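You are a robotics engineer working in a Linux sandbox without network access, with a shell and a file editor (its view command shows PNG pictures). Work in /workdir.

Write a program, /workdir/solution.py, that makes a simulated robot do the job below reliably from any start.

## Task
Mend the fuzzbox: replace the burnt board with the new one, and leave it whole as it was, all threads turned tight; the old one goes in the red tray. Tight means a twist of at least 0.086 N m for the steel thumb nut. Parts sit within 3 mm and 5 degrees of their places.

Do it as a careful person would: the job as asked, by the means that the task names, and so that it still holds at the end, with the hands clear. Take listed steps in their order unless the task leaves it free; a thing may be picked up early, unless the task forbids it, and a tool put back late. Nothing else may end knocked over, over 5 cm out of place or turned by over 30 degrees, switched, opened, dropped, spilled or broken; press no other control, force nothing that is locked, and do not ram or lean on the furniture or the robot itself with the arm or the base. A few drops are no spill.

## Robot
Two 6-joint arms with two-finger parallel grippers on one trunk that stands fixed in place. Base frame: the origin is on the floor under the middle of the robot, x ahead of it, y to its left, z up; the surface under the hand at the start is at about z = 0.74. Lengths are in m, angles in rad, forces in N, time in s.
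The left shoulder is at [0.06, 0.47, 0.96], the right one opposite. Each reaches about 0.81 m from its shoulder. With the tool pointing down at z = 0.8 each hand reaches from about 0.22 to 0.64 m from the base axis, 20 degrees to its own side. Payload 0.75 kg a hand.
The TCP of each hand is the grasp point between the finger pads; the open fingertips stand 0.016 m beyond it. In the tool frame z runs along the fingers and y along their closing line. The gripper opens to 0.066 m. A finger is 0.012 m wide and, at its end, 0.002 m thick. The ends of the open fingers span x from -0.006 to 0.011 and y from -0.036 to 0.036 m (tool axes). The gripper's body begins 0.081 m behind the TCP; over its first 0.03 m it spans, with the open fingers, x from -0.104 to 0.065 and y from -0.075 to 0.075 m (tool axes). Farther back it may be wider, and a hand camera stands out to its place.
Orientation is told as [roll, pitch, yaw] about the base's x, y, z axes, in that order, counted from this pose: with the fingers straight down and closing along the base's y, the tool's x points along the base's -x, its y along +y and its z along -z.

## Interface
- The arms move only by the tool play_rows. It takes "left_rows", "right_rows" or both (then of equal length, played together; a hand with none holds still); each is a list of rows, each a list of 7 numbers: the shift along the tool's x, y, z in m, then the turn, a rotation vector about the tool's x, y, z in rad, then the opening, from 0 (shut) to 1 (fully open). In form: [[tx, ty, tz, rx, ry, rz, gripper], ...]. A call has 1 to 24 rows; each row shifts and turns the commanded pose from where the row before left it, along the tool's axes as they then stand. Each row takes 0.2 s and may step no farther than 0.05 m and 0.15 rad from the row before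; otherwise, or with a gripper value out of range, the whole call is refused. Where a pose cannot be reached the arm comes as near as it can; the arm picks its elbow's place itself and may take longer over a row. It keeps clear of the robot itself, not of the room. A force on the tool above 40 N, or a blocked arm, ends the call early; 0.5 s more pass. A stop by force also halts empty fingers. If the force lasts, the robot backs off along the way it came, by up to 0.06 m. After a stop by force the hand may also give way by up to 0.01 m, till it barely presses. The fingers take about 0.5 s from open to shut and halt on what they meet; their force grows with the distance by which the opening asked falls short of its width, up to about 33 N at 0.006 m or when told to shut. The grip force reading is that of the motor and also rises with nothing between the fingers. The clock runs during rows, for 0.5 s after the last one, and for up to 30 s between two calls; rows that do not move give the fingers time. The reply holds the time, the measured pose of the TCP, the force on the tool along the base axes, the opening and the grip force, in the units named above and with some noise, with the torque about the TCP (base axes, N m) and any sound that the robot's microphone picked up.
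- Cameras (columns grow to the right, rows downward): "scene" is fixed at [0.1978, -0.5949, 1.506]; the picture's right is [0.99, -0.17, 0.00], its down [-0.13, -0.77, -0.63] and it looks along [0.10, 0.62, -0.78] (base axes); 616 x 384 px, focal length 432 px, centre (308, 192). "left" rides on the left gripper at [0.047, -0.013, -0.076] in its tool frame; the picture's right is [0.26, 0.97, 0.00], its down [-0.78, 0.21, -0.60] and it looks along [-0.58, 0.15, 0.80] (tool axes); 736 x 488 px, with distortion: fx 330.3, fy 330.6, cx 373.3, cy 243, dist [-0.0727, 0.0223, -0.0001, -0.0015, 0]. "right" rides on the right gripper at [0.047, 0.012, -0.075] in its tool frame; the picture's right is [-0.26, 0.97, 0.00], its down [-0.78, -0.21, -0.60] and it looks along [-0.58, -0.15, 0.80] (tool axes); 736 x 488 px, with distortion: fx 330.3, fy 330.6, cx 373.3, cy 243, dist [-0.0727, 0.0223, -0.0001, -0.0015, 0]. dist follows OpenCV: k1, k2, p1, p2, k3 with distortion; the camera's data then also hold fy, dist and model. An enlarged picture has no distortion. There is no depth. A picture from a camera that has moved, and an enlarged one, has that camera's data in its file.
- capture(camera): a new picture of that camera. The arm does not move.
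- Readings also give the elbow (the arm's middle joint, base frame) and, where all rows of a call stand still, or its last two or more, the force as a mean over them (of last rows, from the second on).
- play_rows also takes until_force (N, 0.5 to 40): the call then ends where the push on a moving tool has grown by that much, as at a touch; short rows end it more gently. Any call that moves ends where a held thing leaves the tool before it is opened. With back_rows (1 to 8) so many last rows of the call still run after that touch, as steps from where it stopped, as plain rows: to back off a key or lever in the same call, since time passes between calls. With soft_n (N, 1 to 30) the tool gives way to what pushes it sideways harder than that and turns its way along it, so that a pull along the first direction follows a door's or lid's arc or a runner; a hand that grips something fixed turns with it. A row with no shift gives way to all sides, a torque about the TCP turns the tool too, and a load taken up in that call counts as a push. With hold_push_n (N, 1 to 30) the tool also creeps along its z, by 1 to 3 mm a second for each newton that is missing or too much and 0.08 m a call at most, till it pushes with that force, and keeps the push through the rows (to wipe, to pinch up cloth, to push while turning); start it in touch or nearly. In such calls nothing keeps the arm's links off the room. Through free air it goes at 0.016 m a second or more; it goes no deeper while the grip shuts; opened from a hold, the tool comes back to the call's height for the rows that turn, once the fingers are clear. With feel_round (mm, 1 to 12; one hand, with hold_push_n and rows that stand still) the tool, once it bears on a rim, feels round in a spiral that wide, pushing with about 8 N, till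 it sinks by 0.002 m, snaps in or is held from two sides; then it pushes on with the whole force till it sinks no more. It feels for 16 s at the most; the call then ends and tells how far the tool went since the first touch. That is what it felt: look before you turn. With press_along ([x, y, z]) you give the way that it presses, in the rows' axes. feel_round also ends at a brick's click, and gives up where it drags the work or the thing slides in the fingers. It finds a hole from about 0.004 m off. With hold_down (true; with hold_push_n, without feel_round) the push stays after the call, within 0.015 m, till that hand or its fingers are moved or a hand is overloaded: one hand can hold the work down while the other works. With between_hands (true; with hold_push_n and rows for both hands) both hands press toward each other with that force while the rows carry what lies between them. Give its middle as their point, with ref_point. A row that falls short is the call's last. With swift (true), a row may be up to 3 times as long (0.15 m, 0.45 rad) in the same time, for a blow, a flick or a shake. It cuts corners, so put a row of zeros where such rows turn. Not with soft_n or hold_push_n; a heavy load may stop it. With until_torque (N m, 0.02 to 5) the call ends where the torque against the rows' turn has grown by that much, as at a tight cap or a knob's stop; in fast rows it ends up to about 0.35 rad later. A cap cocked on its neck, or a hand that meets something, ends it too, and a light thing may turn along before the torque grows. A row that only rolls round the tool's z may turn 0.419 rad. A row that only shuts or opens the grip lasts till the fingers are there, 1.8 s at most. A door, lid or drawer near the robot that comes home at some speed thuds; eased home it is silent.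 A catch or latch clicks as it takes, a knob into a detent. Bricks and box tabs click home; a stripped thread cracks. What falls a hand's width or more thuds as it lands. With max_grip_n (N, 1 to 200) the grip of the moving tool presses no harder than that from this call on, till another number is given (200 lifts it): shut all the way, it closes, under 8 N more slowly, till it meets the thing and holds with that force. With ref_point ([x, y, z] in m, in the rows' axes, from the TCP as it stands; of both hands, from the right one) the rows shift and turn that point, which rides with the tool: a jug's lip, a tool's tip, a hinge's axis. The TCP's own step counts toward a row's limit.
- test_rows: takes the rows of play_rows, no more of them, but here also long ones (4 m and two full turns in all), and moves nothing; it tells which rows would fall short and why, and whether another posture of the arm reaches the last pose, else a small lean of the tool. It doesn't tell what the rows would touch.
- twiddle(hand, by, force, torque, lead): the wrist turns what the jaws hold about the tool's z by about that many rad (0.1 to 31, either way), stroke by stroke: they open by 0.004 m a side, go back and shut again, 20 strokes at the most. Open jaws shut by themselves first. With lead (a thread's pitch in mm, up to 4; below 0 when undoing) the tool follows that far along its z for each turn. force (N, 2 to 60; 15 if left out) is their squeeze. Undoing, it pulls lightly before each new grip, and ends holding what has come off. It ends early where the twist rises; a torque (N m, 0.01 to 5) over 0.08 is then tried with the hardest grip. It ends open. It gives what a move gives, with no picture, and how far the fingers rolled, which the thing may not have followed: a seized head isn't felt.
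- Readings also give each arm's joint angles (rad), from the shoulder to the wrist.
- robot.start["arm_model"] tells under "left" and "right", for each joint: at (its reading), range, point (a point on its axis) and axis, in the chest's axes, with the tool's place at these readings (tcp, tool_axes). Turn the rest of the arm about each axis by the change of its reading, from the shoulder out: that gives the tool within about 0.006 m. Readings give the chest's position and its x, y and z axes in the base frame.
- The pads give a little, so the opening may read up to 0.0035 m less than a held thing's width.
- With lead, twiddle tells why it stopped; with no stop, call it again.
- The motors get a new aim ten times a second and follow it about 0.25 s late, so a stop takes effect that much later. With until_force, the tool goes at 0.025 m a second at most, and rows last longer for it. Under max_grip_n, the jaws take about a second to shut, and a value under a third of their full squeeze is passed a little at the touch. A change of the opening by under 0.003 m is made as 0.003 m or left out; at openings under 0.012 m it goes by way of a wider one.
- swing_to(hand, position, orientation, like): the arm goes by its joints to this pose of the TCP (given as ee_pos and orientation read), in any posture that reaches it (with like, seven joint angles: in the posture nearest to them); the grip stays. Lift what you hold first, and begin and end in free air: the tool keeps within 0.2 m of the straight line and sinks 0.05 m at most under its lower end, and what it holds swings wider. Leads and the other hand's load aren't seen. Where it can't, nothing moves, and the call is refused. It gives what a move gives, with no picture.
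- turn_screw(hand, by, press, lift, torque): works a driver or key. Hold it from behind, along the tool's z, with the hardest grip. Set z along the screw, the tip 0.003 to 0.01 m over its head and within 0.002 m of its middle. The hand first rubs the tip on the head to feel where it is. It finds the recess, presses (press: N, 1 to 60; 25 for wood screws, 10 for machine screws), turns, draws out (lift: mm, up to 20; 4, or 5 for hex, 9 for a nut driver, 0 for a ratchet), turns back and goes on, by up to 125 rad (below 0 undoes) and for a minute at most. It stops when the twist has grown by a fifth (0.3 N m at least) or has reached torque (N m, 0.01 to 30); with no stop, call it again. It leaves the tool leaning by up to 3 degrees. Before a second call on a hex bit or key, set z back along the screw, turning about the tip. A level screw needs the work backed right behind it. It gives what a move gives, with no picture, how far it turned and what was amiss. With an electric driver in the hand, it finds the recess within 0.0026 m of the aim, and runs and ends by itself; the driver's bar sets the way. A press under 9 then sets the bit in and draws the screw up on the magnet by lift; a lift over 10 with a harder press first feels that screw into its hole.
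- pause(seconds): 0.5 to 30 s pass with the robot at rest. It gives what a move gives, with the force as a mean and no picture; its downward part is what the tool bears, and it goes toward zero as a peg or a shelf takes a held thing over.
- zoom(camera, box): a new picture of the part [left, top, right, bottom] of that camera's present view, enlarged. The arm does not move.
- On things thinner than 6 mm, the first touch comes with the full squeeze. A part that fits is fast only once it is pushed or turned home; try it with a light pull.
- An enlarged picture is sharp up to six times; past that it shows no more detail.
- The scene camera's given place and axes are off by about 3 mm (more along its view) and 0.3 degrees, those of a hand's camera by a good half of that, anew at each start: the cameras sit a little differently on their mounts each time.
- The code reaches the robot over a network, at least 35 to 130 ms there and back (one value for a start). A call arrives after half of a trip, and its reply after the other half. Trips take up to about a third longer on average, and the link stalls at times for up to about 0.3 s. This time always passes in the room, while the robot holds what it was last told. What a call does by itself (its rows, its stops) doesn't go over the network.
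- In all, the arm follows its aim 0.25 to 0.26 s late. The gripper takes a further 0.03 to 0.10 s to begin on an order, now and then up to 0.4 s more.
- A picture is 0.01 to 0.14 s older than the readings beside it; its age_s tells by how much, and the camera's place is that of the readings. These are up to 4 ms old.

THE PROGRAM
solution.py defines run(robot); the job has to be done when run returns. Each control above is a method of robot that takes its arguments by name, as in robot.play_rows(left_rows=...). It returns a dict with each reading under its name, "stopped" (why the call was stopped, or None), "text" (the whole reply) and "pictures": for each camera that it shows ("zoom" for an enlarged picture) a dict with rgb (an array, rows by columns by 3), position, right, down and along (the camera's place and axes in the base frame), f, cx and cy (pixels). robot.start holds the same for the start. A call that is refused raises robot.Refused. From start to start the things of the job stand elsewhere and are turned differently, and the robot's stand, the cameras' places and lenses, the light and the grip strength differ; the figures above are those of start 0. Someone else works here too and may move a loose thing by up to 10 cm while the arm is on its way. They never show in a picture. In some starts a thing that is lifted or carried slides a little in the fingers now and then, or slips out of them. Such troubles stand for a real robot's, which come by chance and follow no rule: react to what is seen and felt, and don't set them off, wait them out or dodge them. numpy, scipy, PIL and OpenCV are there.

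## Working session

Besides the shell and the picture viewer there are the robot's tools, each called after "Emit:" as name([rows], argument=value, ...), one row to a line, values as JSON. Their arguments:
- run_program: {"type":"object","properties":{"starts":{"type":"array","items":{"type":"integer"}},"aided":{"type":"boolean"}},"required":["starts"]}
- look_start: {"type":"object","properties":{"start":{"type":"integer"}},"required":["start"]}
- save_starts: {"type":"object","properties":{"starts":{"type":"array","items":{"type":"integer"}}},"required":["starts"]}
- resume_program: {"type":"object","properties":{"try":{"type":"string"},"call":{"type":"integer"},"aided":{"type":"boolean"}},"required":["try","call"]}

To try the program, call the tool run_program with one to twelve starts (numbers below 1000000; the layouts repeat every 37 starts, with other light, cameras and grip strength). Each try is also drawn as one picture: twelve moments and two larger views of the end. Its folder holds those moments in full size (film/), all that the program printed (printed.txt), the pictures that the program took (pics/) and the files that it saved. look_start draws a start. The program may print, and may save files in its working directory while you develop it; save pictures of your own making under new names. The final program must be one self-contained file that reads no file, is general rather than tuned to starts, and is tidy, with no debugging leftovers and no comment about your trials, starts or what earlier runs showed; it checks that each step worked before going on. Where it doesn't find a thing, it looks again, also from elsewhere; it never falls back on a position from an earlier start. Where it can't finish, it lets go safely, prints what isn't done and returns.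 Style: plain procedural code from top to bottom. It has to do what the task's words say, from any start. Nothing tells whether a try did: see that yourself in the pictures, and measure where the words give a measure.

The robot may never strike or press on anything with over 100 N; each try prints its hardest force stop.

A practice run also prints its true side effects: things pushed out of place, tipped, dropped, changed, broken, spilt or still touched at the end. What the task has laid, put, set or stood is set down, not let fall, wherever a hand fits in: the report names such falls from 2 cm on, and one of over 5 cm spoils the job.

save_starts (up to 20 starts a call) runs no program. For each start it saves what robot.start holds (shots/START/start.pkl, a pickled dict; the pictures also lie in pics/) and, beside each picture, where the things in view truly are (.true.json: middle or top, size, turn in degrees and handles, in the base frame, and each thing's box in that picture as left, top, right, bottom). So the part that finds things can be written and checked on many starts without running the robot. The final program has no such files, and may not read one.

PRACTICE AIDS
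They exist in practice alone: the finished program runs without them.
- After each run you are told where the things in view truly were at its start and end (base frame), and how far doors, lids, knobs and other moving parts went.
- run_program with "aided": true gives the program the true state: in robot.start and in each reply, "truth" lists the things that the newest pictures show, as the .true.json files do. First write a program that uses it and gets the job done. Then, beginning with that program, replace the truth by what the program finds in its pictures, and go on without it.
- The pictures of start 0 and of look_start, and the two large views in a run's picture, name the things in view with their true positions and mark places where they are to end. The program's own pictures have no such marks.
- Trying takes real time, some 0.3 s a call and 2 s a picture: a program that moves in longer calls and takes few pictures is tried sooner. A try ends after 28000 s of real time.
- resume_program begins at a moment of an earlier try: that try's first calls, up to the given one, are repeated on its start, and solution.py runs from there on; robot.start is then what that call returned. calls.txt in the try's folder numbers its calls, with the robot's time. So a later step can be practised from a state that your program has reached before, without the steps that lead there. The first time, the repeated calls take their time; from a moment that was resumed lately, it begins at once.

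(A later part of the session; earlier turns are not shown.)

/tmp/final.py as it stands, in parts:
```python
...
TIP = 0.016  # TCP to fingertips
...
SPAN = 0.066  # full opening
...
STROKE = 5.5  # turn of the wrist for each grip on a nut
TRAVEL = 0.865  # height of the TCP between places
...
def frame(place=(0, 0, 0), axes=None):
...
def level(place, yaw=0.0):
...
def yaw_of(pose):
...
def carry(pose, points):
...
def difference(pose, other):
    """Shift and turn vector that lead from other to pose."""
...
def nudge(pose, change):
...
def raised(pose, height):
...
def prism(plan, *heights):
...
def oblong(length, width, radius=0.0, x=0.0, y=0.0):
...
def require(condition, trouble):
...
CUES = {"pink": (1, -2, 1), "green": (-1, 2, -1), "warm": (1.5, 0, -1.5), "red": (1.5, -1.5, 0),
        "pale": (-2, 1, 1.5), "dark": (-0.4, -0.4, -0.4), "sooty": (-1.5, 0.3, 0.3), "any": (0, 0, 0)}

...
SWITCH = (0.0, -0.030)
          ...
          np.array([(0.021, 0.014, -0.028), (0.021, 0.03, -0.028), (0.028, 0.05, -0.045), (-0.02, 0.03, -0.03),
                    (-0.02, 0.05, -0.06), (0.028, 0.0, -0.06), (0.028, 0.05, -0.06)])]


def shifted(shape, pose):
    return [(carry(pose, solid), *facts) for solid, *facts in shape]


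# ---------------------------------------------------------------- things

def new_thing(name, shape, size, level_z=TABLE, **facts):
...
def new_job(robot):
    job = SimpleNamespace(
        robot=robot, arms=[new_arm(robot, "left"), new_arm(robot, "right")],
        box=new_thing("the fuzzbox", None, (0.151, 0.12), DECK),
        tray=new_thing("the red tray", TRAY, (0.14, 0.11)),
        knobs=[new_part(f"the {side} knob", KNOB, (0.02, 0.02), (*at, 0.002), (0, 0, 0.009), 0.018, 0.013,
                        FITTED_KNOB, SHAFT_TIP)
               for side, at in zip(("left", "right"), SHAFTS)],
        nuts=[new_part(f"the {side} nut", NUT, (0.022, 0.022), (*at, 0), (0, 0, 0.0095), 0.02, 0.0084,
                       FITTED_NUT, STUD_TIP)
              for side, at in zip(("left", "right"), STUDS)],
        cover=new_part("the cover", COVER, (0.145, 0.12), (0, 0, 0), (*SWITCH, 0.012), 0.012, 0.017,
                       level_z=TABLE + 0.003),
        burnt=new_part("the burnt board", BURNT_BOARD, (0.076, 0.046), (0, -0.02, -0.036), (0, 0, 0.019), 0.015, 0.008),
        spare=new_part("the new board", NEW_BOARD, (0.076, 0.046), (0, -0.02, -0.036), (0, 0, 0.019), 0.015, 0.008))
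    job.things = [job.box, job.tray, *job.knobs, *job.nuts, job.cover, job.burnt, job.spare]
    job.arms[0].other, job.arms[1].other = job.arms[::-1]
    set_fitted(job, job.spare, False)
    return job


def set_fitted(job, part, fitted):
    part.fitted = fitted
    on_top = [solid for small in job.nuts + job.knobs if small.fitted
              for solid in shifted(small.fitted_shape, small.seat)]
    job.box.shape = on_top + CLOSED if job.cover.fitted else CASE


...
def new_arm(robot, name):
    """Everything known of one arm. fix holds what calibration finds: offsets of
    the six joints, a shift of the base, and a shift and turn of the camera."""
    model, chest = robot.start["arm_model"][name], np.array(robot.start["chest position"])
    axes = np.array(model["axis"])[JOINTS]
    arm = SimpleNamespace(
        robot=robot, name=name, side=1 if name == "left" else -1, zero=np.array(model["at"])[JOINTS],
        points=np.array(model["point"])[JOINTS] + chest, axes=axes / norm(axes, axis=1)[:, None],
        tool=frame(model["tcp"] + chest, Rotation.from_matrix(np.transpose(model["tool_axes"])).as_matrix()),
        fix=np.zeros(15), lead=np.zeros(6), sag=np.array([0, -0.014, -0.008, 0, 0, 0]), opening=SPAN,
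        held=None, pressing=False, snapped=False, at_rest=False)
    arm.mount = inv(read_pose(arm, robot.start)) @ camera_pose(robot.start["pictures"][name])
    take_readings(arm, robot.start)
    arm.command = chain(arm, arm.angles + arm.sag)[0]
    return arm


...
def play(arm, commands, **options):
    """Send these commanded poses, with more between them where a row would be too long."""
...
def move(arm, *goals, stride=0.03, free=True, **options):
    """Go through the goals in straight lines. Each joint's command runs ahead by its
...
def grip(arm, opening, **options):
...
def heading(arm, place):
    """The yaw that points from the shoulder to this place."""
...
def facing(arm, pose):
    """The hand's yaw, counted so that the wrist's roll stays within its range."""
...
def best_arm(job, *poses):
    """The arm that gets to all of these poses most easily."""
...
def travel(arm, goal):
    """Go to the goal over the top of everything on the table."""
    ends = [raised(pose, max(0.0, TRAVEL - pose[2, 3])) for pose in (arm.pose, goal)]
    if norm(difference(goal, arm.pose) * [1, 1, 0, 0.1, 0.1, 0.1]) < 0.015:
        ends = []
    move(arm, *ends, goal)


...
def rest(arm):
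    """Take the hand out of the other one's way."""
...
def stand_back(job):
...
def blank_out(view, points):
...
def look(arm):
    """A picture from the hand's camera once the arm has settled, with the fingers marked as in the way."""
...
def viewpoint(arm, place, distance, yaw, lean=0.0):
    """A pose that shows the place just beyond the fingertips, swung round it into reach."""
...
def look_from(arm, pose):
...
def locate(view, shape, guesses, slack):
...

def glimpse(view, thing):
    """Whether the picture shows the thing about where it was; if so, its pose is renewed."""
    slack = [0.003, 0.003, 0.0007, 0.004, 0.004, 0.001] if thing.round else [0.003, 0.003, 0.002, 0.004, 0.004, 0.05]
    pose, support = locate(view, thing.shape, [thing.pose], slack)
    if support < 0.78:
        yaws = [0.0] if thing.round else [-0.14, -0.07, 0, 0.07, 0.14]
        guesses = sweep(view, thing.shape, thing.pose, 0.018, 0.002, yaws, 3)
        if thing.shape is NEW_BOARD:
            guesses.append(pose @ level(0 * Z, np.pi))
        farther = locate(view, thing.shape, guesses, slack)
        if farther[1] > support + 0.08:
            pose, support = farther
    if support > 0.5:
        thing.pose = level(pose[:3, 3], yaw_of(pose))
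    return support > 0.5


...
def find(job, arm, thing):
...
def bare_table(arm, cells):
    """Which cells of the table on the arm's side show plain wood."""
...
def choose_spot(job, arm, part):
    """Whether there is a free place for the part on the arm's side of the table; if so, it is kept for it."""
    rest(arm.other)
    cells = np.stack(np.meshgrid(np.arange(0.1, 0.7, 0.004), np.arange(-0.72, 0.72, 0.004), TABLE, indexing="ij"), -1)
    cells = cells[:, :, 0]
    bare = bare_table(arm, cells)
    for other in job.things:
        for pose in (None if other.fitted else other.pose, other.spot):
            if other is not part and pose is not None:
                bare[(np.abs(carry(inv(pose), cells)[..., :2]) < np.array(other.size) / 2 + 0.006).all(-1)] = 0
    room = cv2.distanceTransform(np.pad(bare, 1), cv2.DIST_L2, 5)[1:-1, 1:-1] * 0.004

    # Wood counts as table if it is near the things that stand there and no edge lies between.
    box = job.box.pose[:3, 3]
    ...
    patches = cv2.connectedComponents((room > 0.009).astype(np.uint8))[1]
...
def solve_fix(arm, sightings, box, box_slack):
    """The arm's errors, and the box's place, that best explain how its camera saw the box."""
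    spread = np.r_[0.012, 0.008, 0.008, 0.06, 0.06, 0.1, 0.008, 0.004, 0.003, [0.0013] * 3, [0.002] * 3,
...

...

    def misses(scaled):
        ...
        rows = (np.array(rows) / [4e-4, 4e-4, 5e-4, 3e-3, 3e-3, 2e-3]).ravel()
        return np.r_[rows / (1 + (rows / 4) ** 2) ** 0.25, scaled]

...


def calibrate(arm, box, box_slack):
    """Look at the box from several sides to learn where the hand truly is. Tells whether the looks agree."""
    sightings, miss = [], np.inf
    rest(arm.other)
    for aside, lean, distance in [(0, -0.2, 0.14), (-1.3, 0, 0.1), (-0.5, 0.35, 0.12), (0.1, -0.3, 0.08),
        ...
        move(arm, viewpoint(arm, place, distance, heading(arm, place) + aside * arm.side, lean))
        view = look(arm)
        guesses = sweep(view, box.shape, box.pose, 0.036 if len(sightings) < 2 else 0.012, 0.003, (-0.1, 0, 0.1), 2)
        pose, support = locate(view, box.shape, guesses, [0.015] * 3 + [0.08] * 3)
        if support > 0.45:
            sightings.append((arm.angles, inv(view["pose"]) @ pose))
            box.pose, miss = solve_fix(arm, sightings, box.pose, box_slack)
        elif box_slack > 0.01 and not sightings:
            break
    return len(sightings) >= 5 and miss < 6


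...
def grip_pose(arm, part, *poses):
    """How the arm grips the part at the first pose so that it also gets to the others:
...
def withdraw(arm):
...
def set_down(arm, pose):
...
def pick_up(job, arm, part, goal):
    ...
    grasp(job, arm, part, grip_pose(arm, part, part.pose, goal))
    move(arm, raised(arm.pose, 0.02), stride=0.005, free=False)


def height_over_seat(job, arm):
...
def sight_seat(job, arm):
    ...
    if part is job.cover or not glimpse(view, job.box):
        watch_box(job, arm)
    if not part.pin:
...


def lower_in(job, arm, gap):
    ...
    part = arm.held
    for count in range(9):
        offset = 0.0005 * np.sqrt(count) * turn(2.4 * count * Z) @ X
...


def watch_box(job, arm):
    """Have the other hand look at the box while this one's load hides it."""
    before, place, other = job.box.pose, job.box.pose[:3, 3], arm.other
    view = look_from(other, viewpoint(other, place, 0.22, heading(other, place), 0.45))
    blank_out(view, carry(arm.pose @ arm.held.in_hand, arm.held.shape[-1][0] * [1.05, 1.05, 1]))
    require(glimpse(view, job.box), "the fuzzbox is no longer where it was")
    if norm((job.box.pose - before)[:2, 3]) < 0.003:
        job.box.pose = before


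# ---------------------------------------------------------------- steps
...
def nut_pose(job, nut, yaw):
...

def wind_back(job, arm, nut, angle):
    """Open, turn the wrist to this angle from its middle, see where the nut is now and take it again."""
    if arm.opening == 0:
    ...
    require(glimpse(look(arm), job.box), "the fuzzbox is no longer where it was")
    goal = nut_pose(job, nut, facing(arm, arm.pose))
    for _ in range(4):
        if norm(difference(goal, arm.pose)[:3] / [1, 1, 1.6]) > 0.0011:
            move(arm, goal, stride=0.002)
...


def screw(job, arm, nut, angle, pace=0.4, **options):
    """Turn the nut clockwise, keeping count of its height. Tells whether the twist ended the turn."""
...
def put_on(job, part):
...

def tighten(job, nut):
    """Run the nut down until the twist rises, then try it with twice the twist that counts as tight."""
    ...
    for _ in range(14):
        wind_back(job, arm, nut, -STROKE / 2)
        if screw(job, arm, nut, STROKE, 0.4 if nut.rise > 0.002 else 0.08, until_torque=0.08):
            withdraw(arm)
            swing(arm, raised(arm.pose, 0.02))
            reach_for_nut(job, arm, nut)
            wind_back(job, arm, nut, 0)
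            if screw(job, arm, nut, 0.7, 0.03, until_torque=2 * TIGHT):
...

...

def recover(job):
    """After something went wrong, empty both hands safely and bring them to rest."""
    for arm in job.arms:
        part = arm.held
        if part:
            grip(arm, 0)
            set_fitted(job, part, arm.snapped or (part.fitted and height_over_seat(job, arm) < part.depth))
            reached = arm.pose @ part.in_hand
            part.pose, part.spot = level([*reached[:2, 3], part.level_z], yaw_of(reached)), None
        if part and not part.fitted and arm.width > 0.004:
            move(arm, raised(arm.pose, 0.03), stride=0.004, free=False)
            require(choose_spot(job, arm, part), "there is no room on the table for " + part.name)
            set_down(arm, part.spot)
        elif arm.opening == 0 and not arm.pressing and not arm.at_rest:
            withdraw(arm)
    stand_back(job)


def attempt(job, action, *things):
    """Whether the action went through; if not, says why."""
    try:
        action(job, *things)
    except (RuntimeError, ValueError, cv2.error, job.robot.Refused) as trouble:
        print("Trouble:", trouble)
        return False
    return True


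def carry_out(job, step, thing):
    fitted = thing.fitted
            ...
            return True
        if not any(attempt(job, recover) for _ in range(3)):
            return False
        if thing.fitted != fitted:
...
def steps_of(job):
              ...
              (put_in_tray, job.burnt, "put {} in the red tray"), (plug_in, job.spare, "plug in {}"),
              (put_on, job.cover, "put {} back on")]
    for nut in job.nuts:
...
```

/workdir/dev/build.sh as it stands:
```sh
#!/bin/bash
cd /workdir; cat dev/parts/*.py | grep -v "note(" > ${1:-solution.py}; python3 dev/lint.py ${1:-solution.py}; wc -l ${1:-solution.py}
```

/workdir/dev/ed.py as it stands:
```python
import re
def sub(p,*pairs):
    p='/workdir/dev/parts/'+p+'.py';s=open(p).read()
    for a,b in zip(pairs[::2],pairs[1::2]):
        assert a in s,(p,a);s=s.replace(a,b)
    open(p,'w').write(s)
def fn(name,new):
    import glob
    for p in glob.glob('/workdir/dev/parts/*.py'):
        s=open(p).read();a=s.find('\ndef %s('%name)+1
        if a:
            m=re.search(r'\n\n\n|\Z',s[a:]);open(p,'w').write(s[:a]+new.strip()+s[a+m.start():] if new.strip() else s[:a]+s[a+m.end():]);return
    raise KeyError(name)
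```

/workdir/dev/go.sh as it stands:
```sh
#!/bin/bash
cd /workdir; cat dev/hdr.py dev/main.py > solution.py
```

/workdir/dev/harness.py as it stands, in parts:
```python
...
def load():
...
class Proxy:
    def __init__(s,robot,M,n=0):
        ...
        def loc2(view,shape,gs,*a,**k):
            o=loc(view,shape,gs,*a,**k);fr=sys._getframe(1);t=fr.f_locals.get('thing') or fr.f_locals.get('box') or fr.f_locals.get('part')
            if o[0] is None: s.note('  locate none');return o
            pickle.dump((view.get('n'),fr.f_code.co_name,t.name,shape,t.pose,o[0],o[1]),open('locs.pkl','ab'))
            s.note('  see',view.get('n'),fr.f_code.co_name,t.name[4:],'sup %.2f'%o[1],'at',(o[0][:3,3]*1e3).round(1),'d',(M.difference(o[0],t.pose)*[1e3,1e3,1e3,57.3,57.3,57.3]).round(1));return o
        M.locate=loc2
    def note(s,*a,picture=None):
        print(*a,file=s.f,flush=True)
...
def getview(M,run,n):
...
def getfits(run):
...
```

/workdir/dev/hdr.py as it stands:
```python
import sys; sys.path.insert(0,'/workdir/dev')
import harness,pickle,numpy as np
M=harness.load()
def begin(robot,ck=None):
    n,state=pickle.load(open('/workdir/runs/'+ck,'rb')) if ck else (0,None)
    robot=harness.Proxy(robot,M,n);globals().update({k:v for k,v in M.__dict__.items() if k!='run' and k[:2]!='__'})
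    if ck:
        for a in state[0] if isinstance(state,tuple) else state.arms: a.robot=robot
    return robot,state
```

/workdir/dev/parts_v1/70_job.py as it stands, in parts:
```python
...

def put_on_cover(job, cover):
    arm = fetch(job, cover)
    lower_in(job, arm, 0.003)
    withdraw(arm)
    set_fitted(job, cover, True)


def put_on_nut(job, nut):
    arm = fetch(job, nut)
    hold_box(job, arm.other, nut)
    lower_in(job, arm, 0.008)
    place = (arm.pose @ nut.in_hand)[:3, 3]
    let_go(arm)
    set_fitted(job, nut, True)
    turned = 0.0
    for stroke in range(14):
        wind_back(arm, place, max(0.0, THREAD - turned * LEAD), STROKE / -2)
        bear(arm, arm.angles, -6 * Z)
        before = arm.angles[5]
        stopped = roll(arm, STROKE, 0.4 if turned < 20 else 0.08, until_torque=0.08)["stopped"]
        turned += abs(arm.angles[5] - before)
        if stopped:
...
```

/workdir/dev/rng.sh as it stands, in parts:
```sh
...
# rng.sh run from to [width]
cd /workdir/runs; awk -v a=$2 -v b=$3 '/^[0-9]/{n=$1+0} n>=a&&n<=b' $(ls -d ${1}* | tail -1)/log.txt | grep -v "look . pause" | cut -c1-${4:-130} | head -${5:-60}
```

View /tmp/a.png

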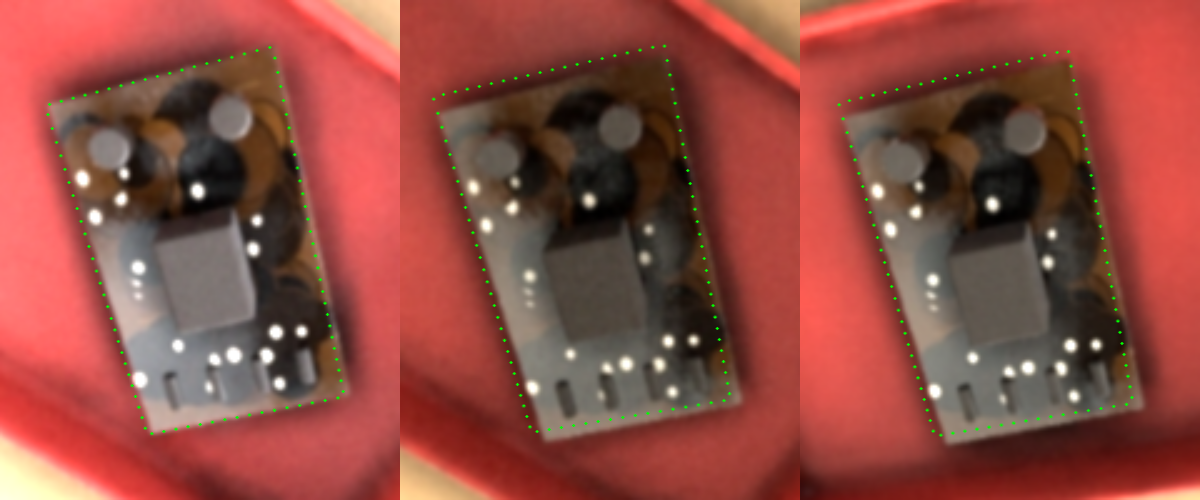

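```bash
cd /workdir/dev; cat > /tmp/b.py <<'E'
import sys;sys.path.insert(0,'/workdir/dev')
from harness import *
M=load();L=[]
for d in sorted(glob.glob('/workdir/runs/036*')):
    run=os.path.basename(d)
    n,who,name,shape,g,p,sup=[f for f in getfits(run) if f[2]=='the burnt board' and f[1]=='glimpse'][0]
    L.append((getview(M,run,n),g))
for cue in [(-2.5,2.5,0),(-2.5,2,0),(-3,2.6,0),(-2,3,-1.3)]:
    M.CUES['sooty']=cue
    print(cue,np.round([M.fit(v,M.BURNT_BOARD,g,[.003,.003,.002,.004,.004,.05])[1] for v,g in L],2))
E
python3 /tmp/b.py; grep -h "REFUSED" ../runs/036*/log.txt | head; grep -c "out of reach" ../runs/036*/log.txt | tr '\n' ' ' | sed 's/..\/runs\/036_start//g;s/\/log.txt//g'; grep -h "out of reach" ../runs/036*/log.txt | awk '{print $3}' | sort | uniq -c;  grep -h "out of reach" ../runs/036*/log.txt | grep -v look_from | cut -c1-260 | head -8
```

```text
(-2.5, 2.5, 0) [0.88 0.88 0.88 0.92 0.84 0.93 0.87 0.88 0.93 0.87 0.86 0.83]
(-2.5, 2, 0) [0.87 0.87 0.88 0.93 0.83 0.93 0.87 0.88 0.92 0.85 0.86 0.83]
(-3, 2.6, 0) [0.88 0.88 0.88 0.92 0.83 0.93 0.87 0.86 0.93 0.86 0.86 0.83]
(-2, 3, -1.3) [0.88 0.88 0.88 0.93 0.83 0.93 0.87 0.86 0.93 0.86 0.86 0.83]
150 swing_to REFUSED it found no way there; nothing moved
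37:0 39:0 40:0 41:0 42:0 43:0 44:0 45:0 46:0 48:0 49:0 59:0 
```

```bash
cd /workdir/dev; python3 - <<'E'
from ed import *
sub('20_shapes','"sooty": (-1.5, 0.3, 0.3)','"sooty": (-2.5, 2, 0)',"(*SWITCH, 0.012)","(*SWITCH, 0.014)",
"""(0.028, 0.05, -0.06)])]
""","""(0.028, 0.05, -0.06)])]

# The ends of the two open fingers, exactly.
FINGER_END = np.vstack([prism(oblong(0.0098, 0.0018, 0, 0.0034, 0.0009), 0.0166),
                        prism(oblong(0.0182, 0.0097, 0, 0.0035, 0.00485), -0.0034)])
FINGER_ROOT = prism(oblong(0.0202, 0.0117, 0, 0.0035, 0.00485), -0.02, -0.0024)
FINGERTIPS = [((solid + SPAN / 2 * Y) * [1, side, 1], cue)
              for side in (1, -1) for solid, cue in ((FINGER_ROOT, None), (FINGER_END, "black"))]
""",'"any": (0, 0, 0)}','"black": (-1.5, 0.3, 0.3),\n        "any": (0, 0, 0)}')
sub('30_arm',"held=None, pressing=False, snapped=False, at_rest=False)","tips=np.zeros((0, 3)), bare=0, held=None, pressing=False, snapped=False, at_rest=False)",
"""the six joints, a shift of the base, and a shift and turn of the camera.""","""the six joints, a shift of the base, and a shift and turn of the camera.""",
'''    """Go to the goal over the top of everything on the table."""
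    ends = [raised(pose, max(0.0, TRAVEL - pose[2, 3])) for pose in (arm.pose, goal)]
    if norm(difference(goal, arm.pose) * [1, 1, 0, 0.1, 0.1, 0.1]) < 0.015:
        ends = []
    move(arm, *ends, goal)
''','''    """Go to the goal over the top of the work, keeping near the robot so as to pass in front of the leaflet."""
    stations = [raised(pose, max(0.0, TRAVEL - pose[2, 3])) for pose in (arm.pose, goal)]
    near, far = sorted(stations, key=lambda pose: pose[0, 3])
    surplus = far[0, 3] - max(near[0, 3], 0.38)
    if surplus > 0.02 and abs(far[1, 3] - near[1, 3]) > 0.1:
        stations.insert(1, frame(-surplus * X) @ far)
    elif norm(difference(goal, arm.pose) * [1, 1, 0, 0.1, 0.1, 0.1]) < 0.015:
        stations = []
    move(arm, *stations, goal)
''')
sub('50_find',"that best explain how its camera saw the box.","that best explain how its camera saw the box and the fingertips.",
"""        return np.r_[rows / (1 + (rows / 4) ** 2) ** 0.25, scaled]""",
"""        rows = np.append(rows, (carry(nudge(arm.mount, values[9:15]), arm.tips) - TIP * Z) / 3e-4)
        return np.r_[rows / (1 + (rows / 4) ** 2) ** 0.25, scaled]""",
"def calibrate(arm, box, box_slack):",'''def see_fingertips(arm, views):
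    """Note where the camera sees the fingertips, which alone stay sharp in the mean of several pictures."""
    mean = dict(views[0], rgb=np.mean([view["rgb"] for view in views], axis=0),
                pose=nudge(arm.mount, arm.fix[9:]), free=np.ones_like(views[0]["free"]))
    guesses = [frame(depth * Z) for depth in (-0.003, 0, 0.003)]
    pose, support = locate(mean, FINGERTIPS, guesses, [0.002] * 3 + [0.003] * 3)
    if support > 0.7:
        arm.tips = carry(inv(mean["pose"]) @ pose, TIP * Z)
    note('tips', support, carry(pose, TIP * Z) * 1e3)


def calibrate(arm, box, box_slack):''',
"""    sightings, miss = [], np.inf
    rest(arm.other)""","""    views, sightings, arm.opening = [], [], SPAN
    rest(arm.other)""",
"""        view = look(arm)
        guesses""","""        view = look(arm)
        views.append(view)
        guesses""",
"""            box.pose, miss = solve_fix(arm, sightings, box.pose, box_slack)
        elif box_slack > 0.01 and not sightings:
            break
""","""            box.pose, _ = solve_fix(arm, sightings, box.pose, box_slack)
        elif len(views) > len(sightings) + 2 or (box_slack > 0.01 and not sightings):
            return False
    see_fingertips(arm, views)
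    box.pose, miss = solve_fix(arm, sightings, box.pose, box_slack)
""","return len(sightings) >= 5 and miss < 6","return miss < 6",
"""    bare = bare_table(arm, cells)
    for other in job.things:
        for pose in (None if other.fitted else other.pose, other.spot):
            if other is not part and pose is not None:
""","""    if arm.held is not job.cover:  # which would hide the table
        arm.bare = bare_table(arm, cells)
    bare = arm.bare * np.ones(cells.shape[:2], np.uint8)
    for other in job.things:
        for pose in (None if other.fitted else other.pose, other.spot):
            if pose is not None and (other is not part or arm.held):
""")
sub('60_hand',"""    move(arm, raised(arm.pose, 0.02), stride=0.005, free=False)
""","""    part.spot = part.pose
    move(arm, raised(arm.pose, 0.02), stride=0.005, free=False)
""","for count in range(9):","for count in range(6):")
fn('watch_box','''
def watch_box(job, arm):
    """Have the other hand make sure that the box is still there while this one's load hides it."""
    before, place, other = job.box.pose, job.box.pose[:3, 3], arm.other
    view = look_from(other, viewpoint(other, place, 0.22, heading(other, place), 0.45))
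    blank_out(view, carry(arm.pose @ arm.held.in_hand, arm.held.shape[-1][0] * [1.05, 1.05, 1]))
    require(glimpse(view, job.box, 0.35) and norm((job.box.pose - before)[:2, 3]) < 0.012,
            "the fuzzbox is no longer where it was")
    job.box.pose = before
''')
sub('50_find',"def glimpse(view, thing):","def glimpse(view, thing, least=0.5):","""    if support > 0.5:
        thing.pose = level(pose[:3, 3], yaw_of(pose))
    return support > 0.5""","""    if support > least:
        thing.pose = level(pose[:3, 3], yaw_of(pose))
    return support > least""")
sub('20_shapes',"""    part.fitted = fitted
    on_top""","""    if fitted and not part.fitted:
        part.spot = None
    part.fitted = fitted
    on_top""")
sub('70_job',"def wind_back(job, arm, nut, angle):\n    \"\"\"Open, turn the wrist to this angle from its middle, see where the nut is now and take it again.",
"def wind_back(job, arm, nut, angle, inset=0.0005):\n    \"\"\"Open, turn the wrist to this angle from its middle, see where the nut is now and\n    take it again, by inset off the wrist's axis toward the middle of the pads.",
"goal = nut_pose(job, nut, facing(arm, arm.pose))","goal = nut_pose(job, nut, facing(arm, arm.pose)) @ frame(-inset * X)",
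"    for _ in range(4):\n        if norm(difference(goal, arm.pose)[:3] / [1, 1, 1.6]) > 0.0011:",
"    for allowed in np.linspace(0.001, 0.0018, 9):\n        if norm(difference(goal, arm.pose)[:3] / [1, 1, 1.6]) > allowed:",
"def tighten(job, nut):",'''def put_on_cover(job, cover):
    """The held cover will hide the box, so the hand looks at the box first, as it will stand over it."""
    arm = best_arm(job, cover.pose, job.box.pose)
    find(job, arm, job.box)
    glimpse(look_from(arm, raised(grip_pose(arm, cover, job.box.pose, cover.pose), 0.05)), job.box)
    put_on(job, cover)


def run_down(job, arm, nut):
    """Give the nut one stroke, near the cover a slow one in overlapping parts. Tells whether the twist rose."""
    wind_back(job, arm, nut, -STROKE / 2)
    if nut.rise > 0.0015:
        return screw(job, arm, nut, STROKE, until_torque=0.08)
    for _ in range(3):
        if screw(job, arm, nut, (STROKE + 0.4) / 3, 0.085, until_torque=0.08):
            return True
        screw(job, arm, nut, -0.2)
    return False


def tighten(job, nut):''',
"""        wind_back(job, arm, nut, -STROKE / 2)
        if screw(job, arm, nut, STROKE, 0.4 if nut.rise > 0.002 else 0.08, until_torque=0.08):
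""","""        if run_down(job, arm, nut):
""","wind_back(job, arm, nut, 0)","wind_back(job, arm, nut, 0, 0.002)",'(put_on, job.cover,','(put_on_cover, job.cover,')
fn('recover','''
def recover(job):
    """After something went wrong, empty both hands safely and bring them to rest."""
    for arm in job.arms:
        part = arm.held
        if part:
            grip(arm, 0)
            set_fitted(job, part, arm.snapped or (part.fitted and height_over_seat(job, arm) < part.depth))
            reached = arm.pose @ part.in_hand
            part.pose = level([*reached[:2, 3], part.level_z], yaw_of(reached))
        if part and not part.fitted and arm.width > 0.004:
            move(arm, raised(arm.pose, 0.03), stride=0.004, free=False)
            rest(arm.other)
            if part.spot is None or norm((part.spot - part.pose)[:2, 3]) < 0.01:
                choose_spot(job, arm, part)
            set_down(arm, part.pose if part.spot is None else part.spot)
        elif arm.opening == 0 and not arm.pressing and not arm.at_rest:
            withdraw(arm)
    stand_back(job)


def finish(job):
    """Leave the hands empty and clear; a part that can't be set on the table stays on what stopped it."""
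    if not any(attempt(job, recover) for _ in range(3)):
        for arm in job.arms:
            if arm.held:
                withdraw(arm)
        stand_back(job)
''')
sub('70_job',"""    if not any(attempt(job, recover) for _ in range(3)):
        print("Not done""","""    if not attempt(job, finish):
        print("Not done""")
s=open('harness.py').read()
s=s.replace("            if o[0] is None:","            if t is None: return o\n            if o[0] is None:")
s=s.replace("        M.locate=loc2\n","""        M.locate=loc2;play=M.play
        def play2(arm,commands,**o):
            fr=sys._getframe(1);d=dict(hand=arm.name,who=[sys._getframe(i).f_code.co_name for i in(1,2,3)],c0=arm.command,cmds=commands,q0=arm.angles,lead=arm.lead,sag=arm.sag,want=fr.f_locals.get('angles'),free=fr.f_locals.get('free'),held=getattr(arm.held,'name',None))
            r=play(arm,commands,**o);d.update(n=s.n,q1=arm.angles,raw=r[arm.name+'_joint angles'],w=arm.width,stop=r['stopped'],fix=arm.fix)
            pickle.dump(d,open('plays.pkl','ab'));return r
        M.play=play2;pickle.dump(dict(robot.start),open('start.pkl','wb'))
""")
open('harness.py','w').write(s)
E
./build.sh /tmp/final.py; ./go.sh
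```

```text
unused ['run']
long []
1282 /tmp/final.py
```

Emit:
run_program(starts=[59,39,42,45,46,50], aided=true)

```text
start 59: the program ran to its end; ended at 1532 s after 1040 calls; force stops 1, the hardest at 49 N; side effects: none; picture: runs/037_start59/film.png
truly, at the start (base frame, m): fuzzbox case middle [0.387, 0.12, 0.769], turned -80.0 degrees; fuzzbox cover middle [0.387, 0.12, 0.793], turned -80.0 degrees; new board middle [0.266, 0.356, 0.756], turned -65.0 degrees; steel thumb nut middle [0.364, 0.174, 0.789], turned -80.0 degrees; steel thumb nut middle [0.383, 0.062, 0.789], turned -80.0 degrees; cream pedal knob middle [0.421, 0.151, 0.793], turned -80.0 degrees; cream pedal knob middle [0.429, 0.103, 0.793], turned -80.0 degrees; red tray top [0.309, -0.131, 0.744], turned -104.0 degrees; red tray middle [0.309, -0.131, 0.752], turned -104.0 degrees; blue spares tray middle [0.266, 0.356, 0.746], turned -65.0 degrees; fuzzbox leaflet middle [0.604, 0.141, 0.873], turned -93.0 degrees; red patch lead middle [0.642, 0.48, 0.748]; red plug middle [0.621, 0.586, 0.751], turned 0.0 degrees; grey cable mat middle [0.68, 0.505, 0.742], turned -90.0 degrees; blue patch lead middle [0.719, 0.48, 0.748]; red plug middle [0.661, 0.586, 0.751], turned 0.0 degrees
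truly, at the end (base frame, m): fuzzbox case middle [0.382, 0.121, 0.769], turned -80.0 degrees; fuzzbox cover middle [0.382, 0.121, 0.793], turned -80.0 degrees; steel thumb nut middle [0.359, 0.175, 0.789], turned 90.0 degrees; steel thumb nut middle [0.378, 0.062, 0.789], turned 75.0 degrees; cream pedal knob middle [0.415, 0.151, 0.793], turned -73.0 degrees; cream pedal knob middle [0.424, 0.104, 0.793], turned -76.0 degrees; burnt board middle [0.315, -0.127, 0.756], turned -128.0 degrees; red tray top [0.311, -0.127, 0.744], turned -104.0 degrees; blue spares tray middle [0.266, 0.356, 0.746], turned -65.0 degrees; red tray middle [0.311, -0.127, 0.752], turned -104.0 degrees; yellow plug middle [0.621, -0.316, 0.751], turned 0.0 degrees; fuzzbox leaflet middle [0.604, 0.141, 0.873], turned -93.0 degrees; red patch lead middle [0.642, 0.48, 0.748]; yellow plug middle [0.661, -0.316, 0.751], turned 0.0 degrees; red plug middle [0.621, 0.586, 0.751], turned 0.0 degrees
Trouble: the left hand was stopped: stopped in row 14 (left hand): the force on the tool passed its limit at 49 N (the readings are from after the stop) (hand on the other arm); the commanded pose is now the measured one
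Trouble: the left nut is no longer where it was
The fuzzbox is mended.

start 39: the program ran to its end; ended at 462 s after 295 calls; force stops 3, the hardest at 40 N; side effects: none; picture: runs/037_start39/film.png
truly, at the start (base frame, m): fuzzbox case middle [0.444, -0.02, 0.769], turned -105.0 degrees; fuzzbox cover middle [0.444, -0.02, 0.793], turned -105.0 degrees; new board middle [0.366, 0.285, 0.756], turned -127.0 degrees; steel thumb nut middle [0.445, 0.039, 0.789], turned -105.0 degrees; steel thumb nut middle [0.416, -0.071, 0.789], turned -105.0 degrees; cream pedal knob middle [0.487, -0.007, 0.793], turned -105.0 degrees; cream pedal knob middle [0.475, -0.053, 0.793], turned -105.0 degrees; red tray top [0.493, -0.293, 0.744], turned -116.0 degrees; blue spares tray middle [0.366, 0.285, 0.746], turned -127.0 degrees; red tray middle [0.493, -0.293, 0.752], turned -116.0 degrees; fuzzbox leaflet middle [0.692, -0.022, 0.873], turned -91.0 degrees
truly, at the end (base frame, m): fuzzbox case middle [0.406, -0.023, 0.769], turned -105.0 degrees; fuzzbox cover middle [0.406, -0.023, 0.793], turned -105.0 degrees; new board middle [0.366, 0.285, 0.756], turned -127.0 degrees; steel thumb nut middle [0.406, 0.036, 0.79], turned -66.0 degrees; steel thumb nut middle [0.378, -0.074, 0.789], turned -105.0 degrees; cream pedal knob middle [0.346, -0.224, 0.748], turned -113.0 degrees; cream pedal knob middle [0.436, -0.056, 0.793], turned -98.0 degrees; red tray top [0.493, -0.293, 0.744], turned -116.0 degrees; blue spares tray middle [0.366, 0.285, 0.746], turned -127.0 degrees; red tray middle [0.493, -0.293, 0.752], turned -116.0 degrees
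Trouble: the fingers missed the right knob
Trouble: the right hand was stopped: stopped in row 18 (right hand): the force on the tool passed its limit at 40 N (the readings are from after the stop) (hand on the other arm); the commanded pose is now the measured one
Trouble: the right hand was stopped: stopped in row 18 (right hand): the force on the tool passed its limit at 40 N (the readings are from after the stop) (hand on the other arm); the commanded pose is now the measured one
Trouble: the right hand was stopped: stopped in row 18 (right hand): the force on the tool passed its limit at 40 N (the readings are from after the stop) (hand on the other arm); the commanded pose is now the measured one
Trouble: it found no way there; nothing moved
Trouble: it found no way there; nothing moved
Trouble: it found no way there; nothing moved
Trouble: it found no way there; nothing moved
Trouble: it found no way there; nothing moved
Trouble: it found no way there; nothing moved
Not done: pull off the right knob
Not done: unscrew the left nut
Not done: unscrew the right nut
Not done: lift off the cover
Not done: pull out the burnt board
Not done: put the burnt board in the red tray
Not done: plug in the new board
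Not done: put the cover back on
Not done: put the left nut back on
Not done: tighten the left nut
Not done: put the right nut back on
Not done: tighten the right nut
Not done: push the left knob back on
Not done: push the right knob back on
Not done: put the fuzzbox back in its place

start 42: the program ran to its end; ended at 450 s after 286 calls; force stops 4, the hardest at 40 N; side effects: none; picture: runs/037_start42/film.png
truly, at the start (base frame, m): fuzzbox case middle [0.42, -0.045, 0.769], turned -90.0 degrees; fuzzbox cover middle [0.42, -0.045, 0.793], turned -90.0 degrees; new board middle [0.327, 0.264, 0.756], turned -101.0 degrees; steel thumb nut middle [0.406, 0.012, 0.789], turned -90.0 degrees; steel thumb nut middle [0.406, -0.102, 0.789], turned -90.0 degrees; cream pedal knob middle [0.458, -0.021, 0.793], turned -90.0 degrees; cream pedal knob middle [0.458, -0.069, 0.793], turned -90.0 degrees; red tray top [0.375, -0.354, 0.744], turned -87.0 degrees; blue spares tray middle [0.327, 0.264, 0.746], turned -101.0 degrees; red tray middle [0.375, -0.354, 0.752], turned -87.0 degrees; fuzzbox leaflet middle [0.662, -0.011, 0.873], turned -92.0 degrees
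truly, at the end (base frame, m): fuzzbox case middle [0.413, -0.032, 0.769], turned -106.0 degrees; fuzzbox cover middle [0.413, -0.032, 0.793], turned -106.0 degrees; new board middle [0.327, 0.264, 0.756], turned -101.0 degrees; steel thumb nut middle [0.415, 0.027, 0.79], turned -86.0 degrees; steel thumb nut middle [0.384, -0.083, 0.789], turned -105.0 degrees; cream pedal knob middle [0.338, -0.218, 0.748], turned -114.0 degrees; cream pedal knob middle [0.443, -0.065, 0.793], turned -106.0 degrees; red tray top [0.375, -0.354, 0.744], turned -87.0 degrees; red tray middle [0.375, -0.354, 0.752], turned -87.0 degrees; blue spares tray middle [0.327, 0.264, 0.746], turned -101.0 degrees; red plug middle [0.671, 0.436, 0.751], turned 0.0 degrees; yellow plug middle [0.671, -0.466, 0.751], turned 0.0 degrees; red patch lead middle [0.692, 0.33, 0.748]
Trouble: the right hand was stopped: stopped in row 18 (right hand): the force on the tool passed its limit at 40 N (the readings are from after the stop) (hand on the other arm); the commanded pose is now the measured one
Trouble: the right hand was stopped: stopped in row 5 (right hand): the force on the tool passed its limit at 40 N (the readings are from after the stop) (hand on the other arm); the commanded pose is now the measured one
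Trouble: the right hand was stopped: stopped in row 19 (right hand): the force on the tool passed its limit at 40 N (the readings are from after the stop) (hand on the other arm); the commanded pose is now the measured one
Trouble: the right hand was stopped: stopped in row 19 (right hand): the force on the tool passed its limit at 40 N (the readings are from after the stop) (hand on the other arm); the commanded pose is now the measured one
Not done: pull off the right knob
Not done: unscrew the left nut
Not done: unscrew the right nut
Not done: lift off the cover
Not done: pull out the burnt board
Not done: put the burnt board in the red tray
Not done: plug in the new board
Not done: put the cover back on
Not done: put the left nut back on
Not done: tighten the left nut
Not done: put the right nut back on
Not done: tighten the right nut
Not done: push the left knob back on
Not done: push the right knob back on
Not done: put the fuzzbox back in its place

start 45: the program ran to its end; ended at 313 s after 180 calls; force stops 4, the hardest at 48 N; side effects: none; picture: runs/037_start45/film.png
truly, at the start (base frame, m): fuzzbox case middle [0.41, 0.042, 0.769], turned -94.0 degrees; fuzzbox cover middle [0.41, 0.042, 0.793], turned -94.0 degrees; new board middle [0.49, 0.33, 0.756], turned -61.0 degrees; steel thumb nut middle [0.4, 0.1, 0.789], turned -94.0 degrees; steel thumb nut middle [0.391, -0.014, 0.789], turned -94.0 degrees; cream pedal knob middle [0.449, 0.063, 0.793], turned -94.0 degrees; cream pedal knob middle [0.446, 0.015, 0.793], turned -94.0 degrees; red tray top [0.503, -0.265, 0.744], turned -81.0 degrees; red tray middle [0.503, -0.265, 0.752], turned -81.0 degrees; blue spares tray middle [0.49, 0.33, 0.746], turned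 -61.0 degrees
truly, at the end (base frame, m): fuzzbox case middle [0.41, 0.039, 0.769], turned -92.0 degrees; fuzzbox cover middle [0.41, 0.039, 0.793], turned -92.0 degrees; new board middle [0.49, 0.33, 0.756], turned -61.0 degrees; steel thumb nut middle [0.398, 0.096, 0.789], turned -92.0 degrees; steel thumb nut middle [0.394, -0.018, 0.789], turned -104.0 degrees; cream pedal knob middle [0.449, 0.061, 0.793], turned -92.0 degrees; cream pedal knob middle [0.447, 0.013, 0.793], turned -92.0 degrees; red tray top [0.503, -0.265, 0.744], turned -81.0 degrees; blue spares tray middle [0.49, 0.33, 0.746], turned -61.0 degrees; red tray middle [0.503, -0.265, 0.752], turned -81.0 degrees
Trouble: the left hand was stopped: stopped in row 16 (left hand): the force on the tool passed its limit at 46 N (the readings are from after the stop) (hand on the other arm); the commanded pose is now the measured one
Trouble: the left hand was stopped: stopped in row 16 (left hand): the force on the tool passed its limit at 47 N (the readings are from after the stop) (hand on the other arm); the commanded pose is now the measured one
Trouble: the left hand was stopped: stopped in row 15 (left hand): the force on the tool passed its limit at 48 N (the readings are from after the stop) (hand on the other arm); the commanded pose is now the measured one
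Trouble: the left hand was stopped: stopped in row 16 (left hand): the force on the tool passed its limit at 44 N (the readings are from after the stop) (hand on the other arm); the commanded pose is now the measured one
Not done: pull off the left knob
Not done: pull off the right knob
Not done: unscrew the left nut
Not done: unscrew the right nut
Not done: lift off the cover
Not done: pull out the burnt board
Not done: put the burnt board in the red tray
Not done: plug in the new board
Not done: put the cover back on
Not done: put the left nut back on
Not done: tighten the left nut
Not done: put the right nut back on
Not done: tighten the right nut
Not done: push the left knob back on
Not done: push the right knob back on
Not done: put the fuzzbox back in its place

start 46: the program ran to its end; ended at 1477 s after 986 calls; force stops 1, the hardest at 40 N; side effects: none; picture: runs/037_start46/film.png
truly, at the start (base frame, m): fuzzbox case middle [0.326, 0.006, 0.769], turned -75.0 degrees; fuzzbox cover middle [0.326, 0.006, 0.793], turned -75.0 degrees; new board middle [0.278, 0.297, 0.756], turned -106.0 degrees; steel thumb nut middle [0.298, 0.057, 0.789], turned -75.0 degrees; steel thumb nut middle [0.327, -0.053, 0.789], turned -75.0 degrees; cream pedal knob middle [0.357, 0.039, 0.793], turned -75.0 degrees; cream pedal knob middle [0.369, -0.008, 0.793], turned -75.0 degrees; red tray top [0.34, -0.292, 0.744], turned -68.0 degrees; fuzzbox leaflet middle [0.584, 0.034, 0.873], turned -90.0 degrees; red tray middle [0.34, -0.292, 0.752], turned -68.0 degrees; blue spares tray middle [0.278, 0.297, 0.746], turned -106.0 degrees
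truly, at the end (base frame, m): fuzzbox case middle [0.324, 0.01, 0.769], turned -75.0 degrees; fuzzbox cover middle [0.324, 0.01, 0.793], turned -75.0 degrees; steel thumb nut middle [0.296, 0.062, 0.789], turned 107.0 degrees; steel thumb nut middle [0.325, -0.049, 0.789], turned 91.0 degrees; cream pedal knob middle [0.355, 0.043, 0.793], turned -76.0 degrees; cream pedal knob middle [0.367, -0.003, 0.793], turned -83.0 degrees; burnt board middle [0.34, -0.293, 0.756], turned -147.0 degrees; red tray top [0.341, -0.292, 0.744], turned -68.0 degrees; red tray middle [0.341, -0.292, 0.752], turned -68.0 degrees; blue spares tray middle [0.278, 0.297, 0.746], turned -106.0 degrees; yellow plug middle [0.621, -0.416, 0.751], turned 0.0 degrees; yellow patch lead middle [0.641, -0.31, 0.748]; yellow plug middle [0.661, -0.416, 0.751], turned 0.0 degrees; black cable mat middle [0.68, -0.335, 0.742], turned -90.0 degrees
Trouble: the right hand was stopped: stopped in row 19 (right hand): the force on the tool passed its limit at 40 N (the readings are from after the stop) (hand on the other arm); the commanded pose is now the measured one
The fuzzbox is mended.

start 50: the program ran to its end; ended at 1491 s after 991 calls; force stops 0; side effects: none; picture: runs/037_start50/film.png
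truly, at the start (base frame, m): fuzzbox case middle [0.352, 0.002, 0.769], turned -58.0 degrees; fuzzbox cover middle [0.352, 0.002, 0.793], turned -58.0 degrees; new board middle [0.364, 0.326, 0.756], turned -70.0 degrees; steel thumb nut middle [0.31, 0.043, 0.789], turned -58.0 degrees; steel thumb nut middle [0.37, -0.054, 0.789], turned -58.0 degrees; cream pedal knob middle [0.372, 0.042, 0.793], turned -58.0 degrees; cream pedal knob middle [0.397, 0.001, 0.793], turned -58.0 degrees; red tray top [0.322, -0.244, 0.744], turned -74.0 degrees; red tray middle [0.322, -0.244, 0.752], turned -74.0 degrees; fuzzbox leaflet middle [0.59, 0.022, 0.873], turned -91.0 degrees; blue spares tray middle [0.364, 0.326, 0.746], turned -70.0 degrees; yellow patch lead middle [0.641, -0.31, 0.748]
truly, at the end (base frame, m): fuzzbox case middle [0.342, -0.001, 0.769], turned -60.0 degrees; fuzzbox cover middle [0.342, -0.001, 0.793], turned -60.0 degrees; steel thumb nut middle [0.301, 0.041, 0.789], turned 103.0 degrees; steel thumb nut middle [0.358, -0.058, 0.789], turned 121.0 degrees; cream pedal knob middle [0.363, 0.038, 0.793], turned -61.0 degrees; cream pedal knob middle [0.387, -0.003, 0.793], turned -70.0 degrees; burnt board middle [0.321, -0.245, 0.756], turned -140.0 degrees; red tray top [0.322, -0.244, 0.744], turned -74.0 degrees; blue spares tray middle [0.363, 0.326, 0.746], turned -70.0 degrees; red tray middle [0.322, -0.244, 0.752], turned -74.0 degrees; yellow plug middle [0.621, -0.416, 0.751], turned 0.0 degrees; red plug middle [0.621, 0.486, 0.751], turned 0.0 degrees; red patch lead middle [0.642, 0.38, 0.748]; yellow patch lead middle [0.641, -0.31, 0.748]; yellow plug middle [0.661, -0.416, 0.751], turned 0.0 degrees; grey cable mat middle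 [0.68, 0.405, 0.742], turned -90.0 degrees
Trouble: the left nut is no longer where it was
The fuzzbox is mended.
```

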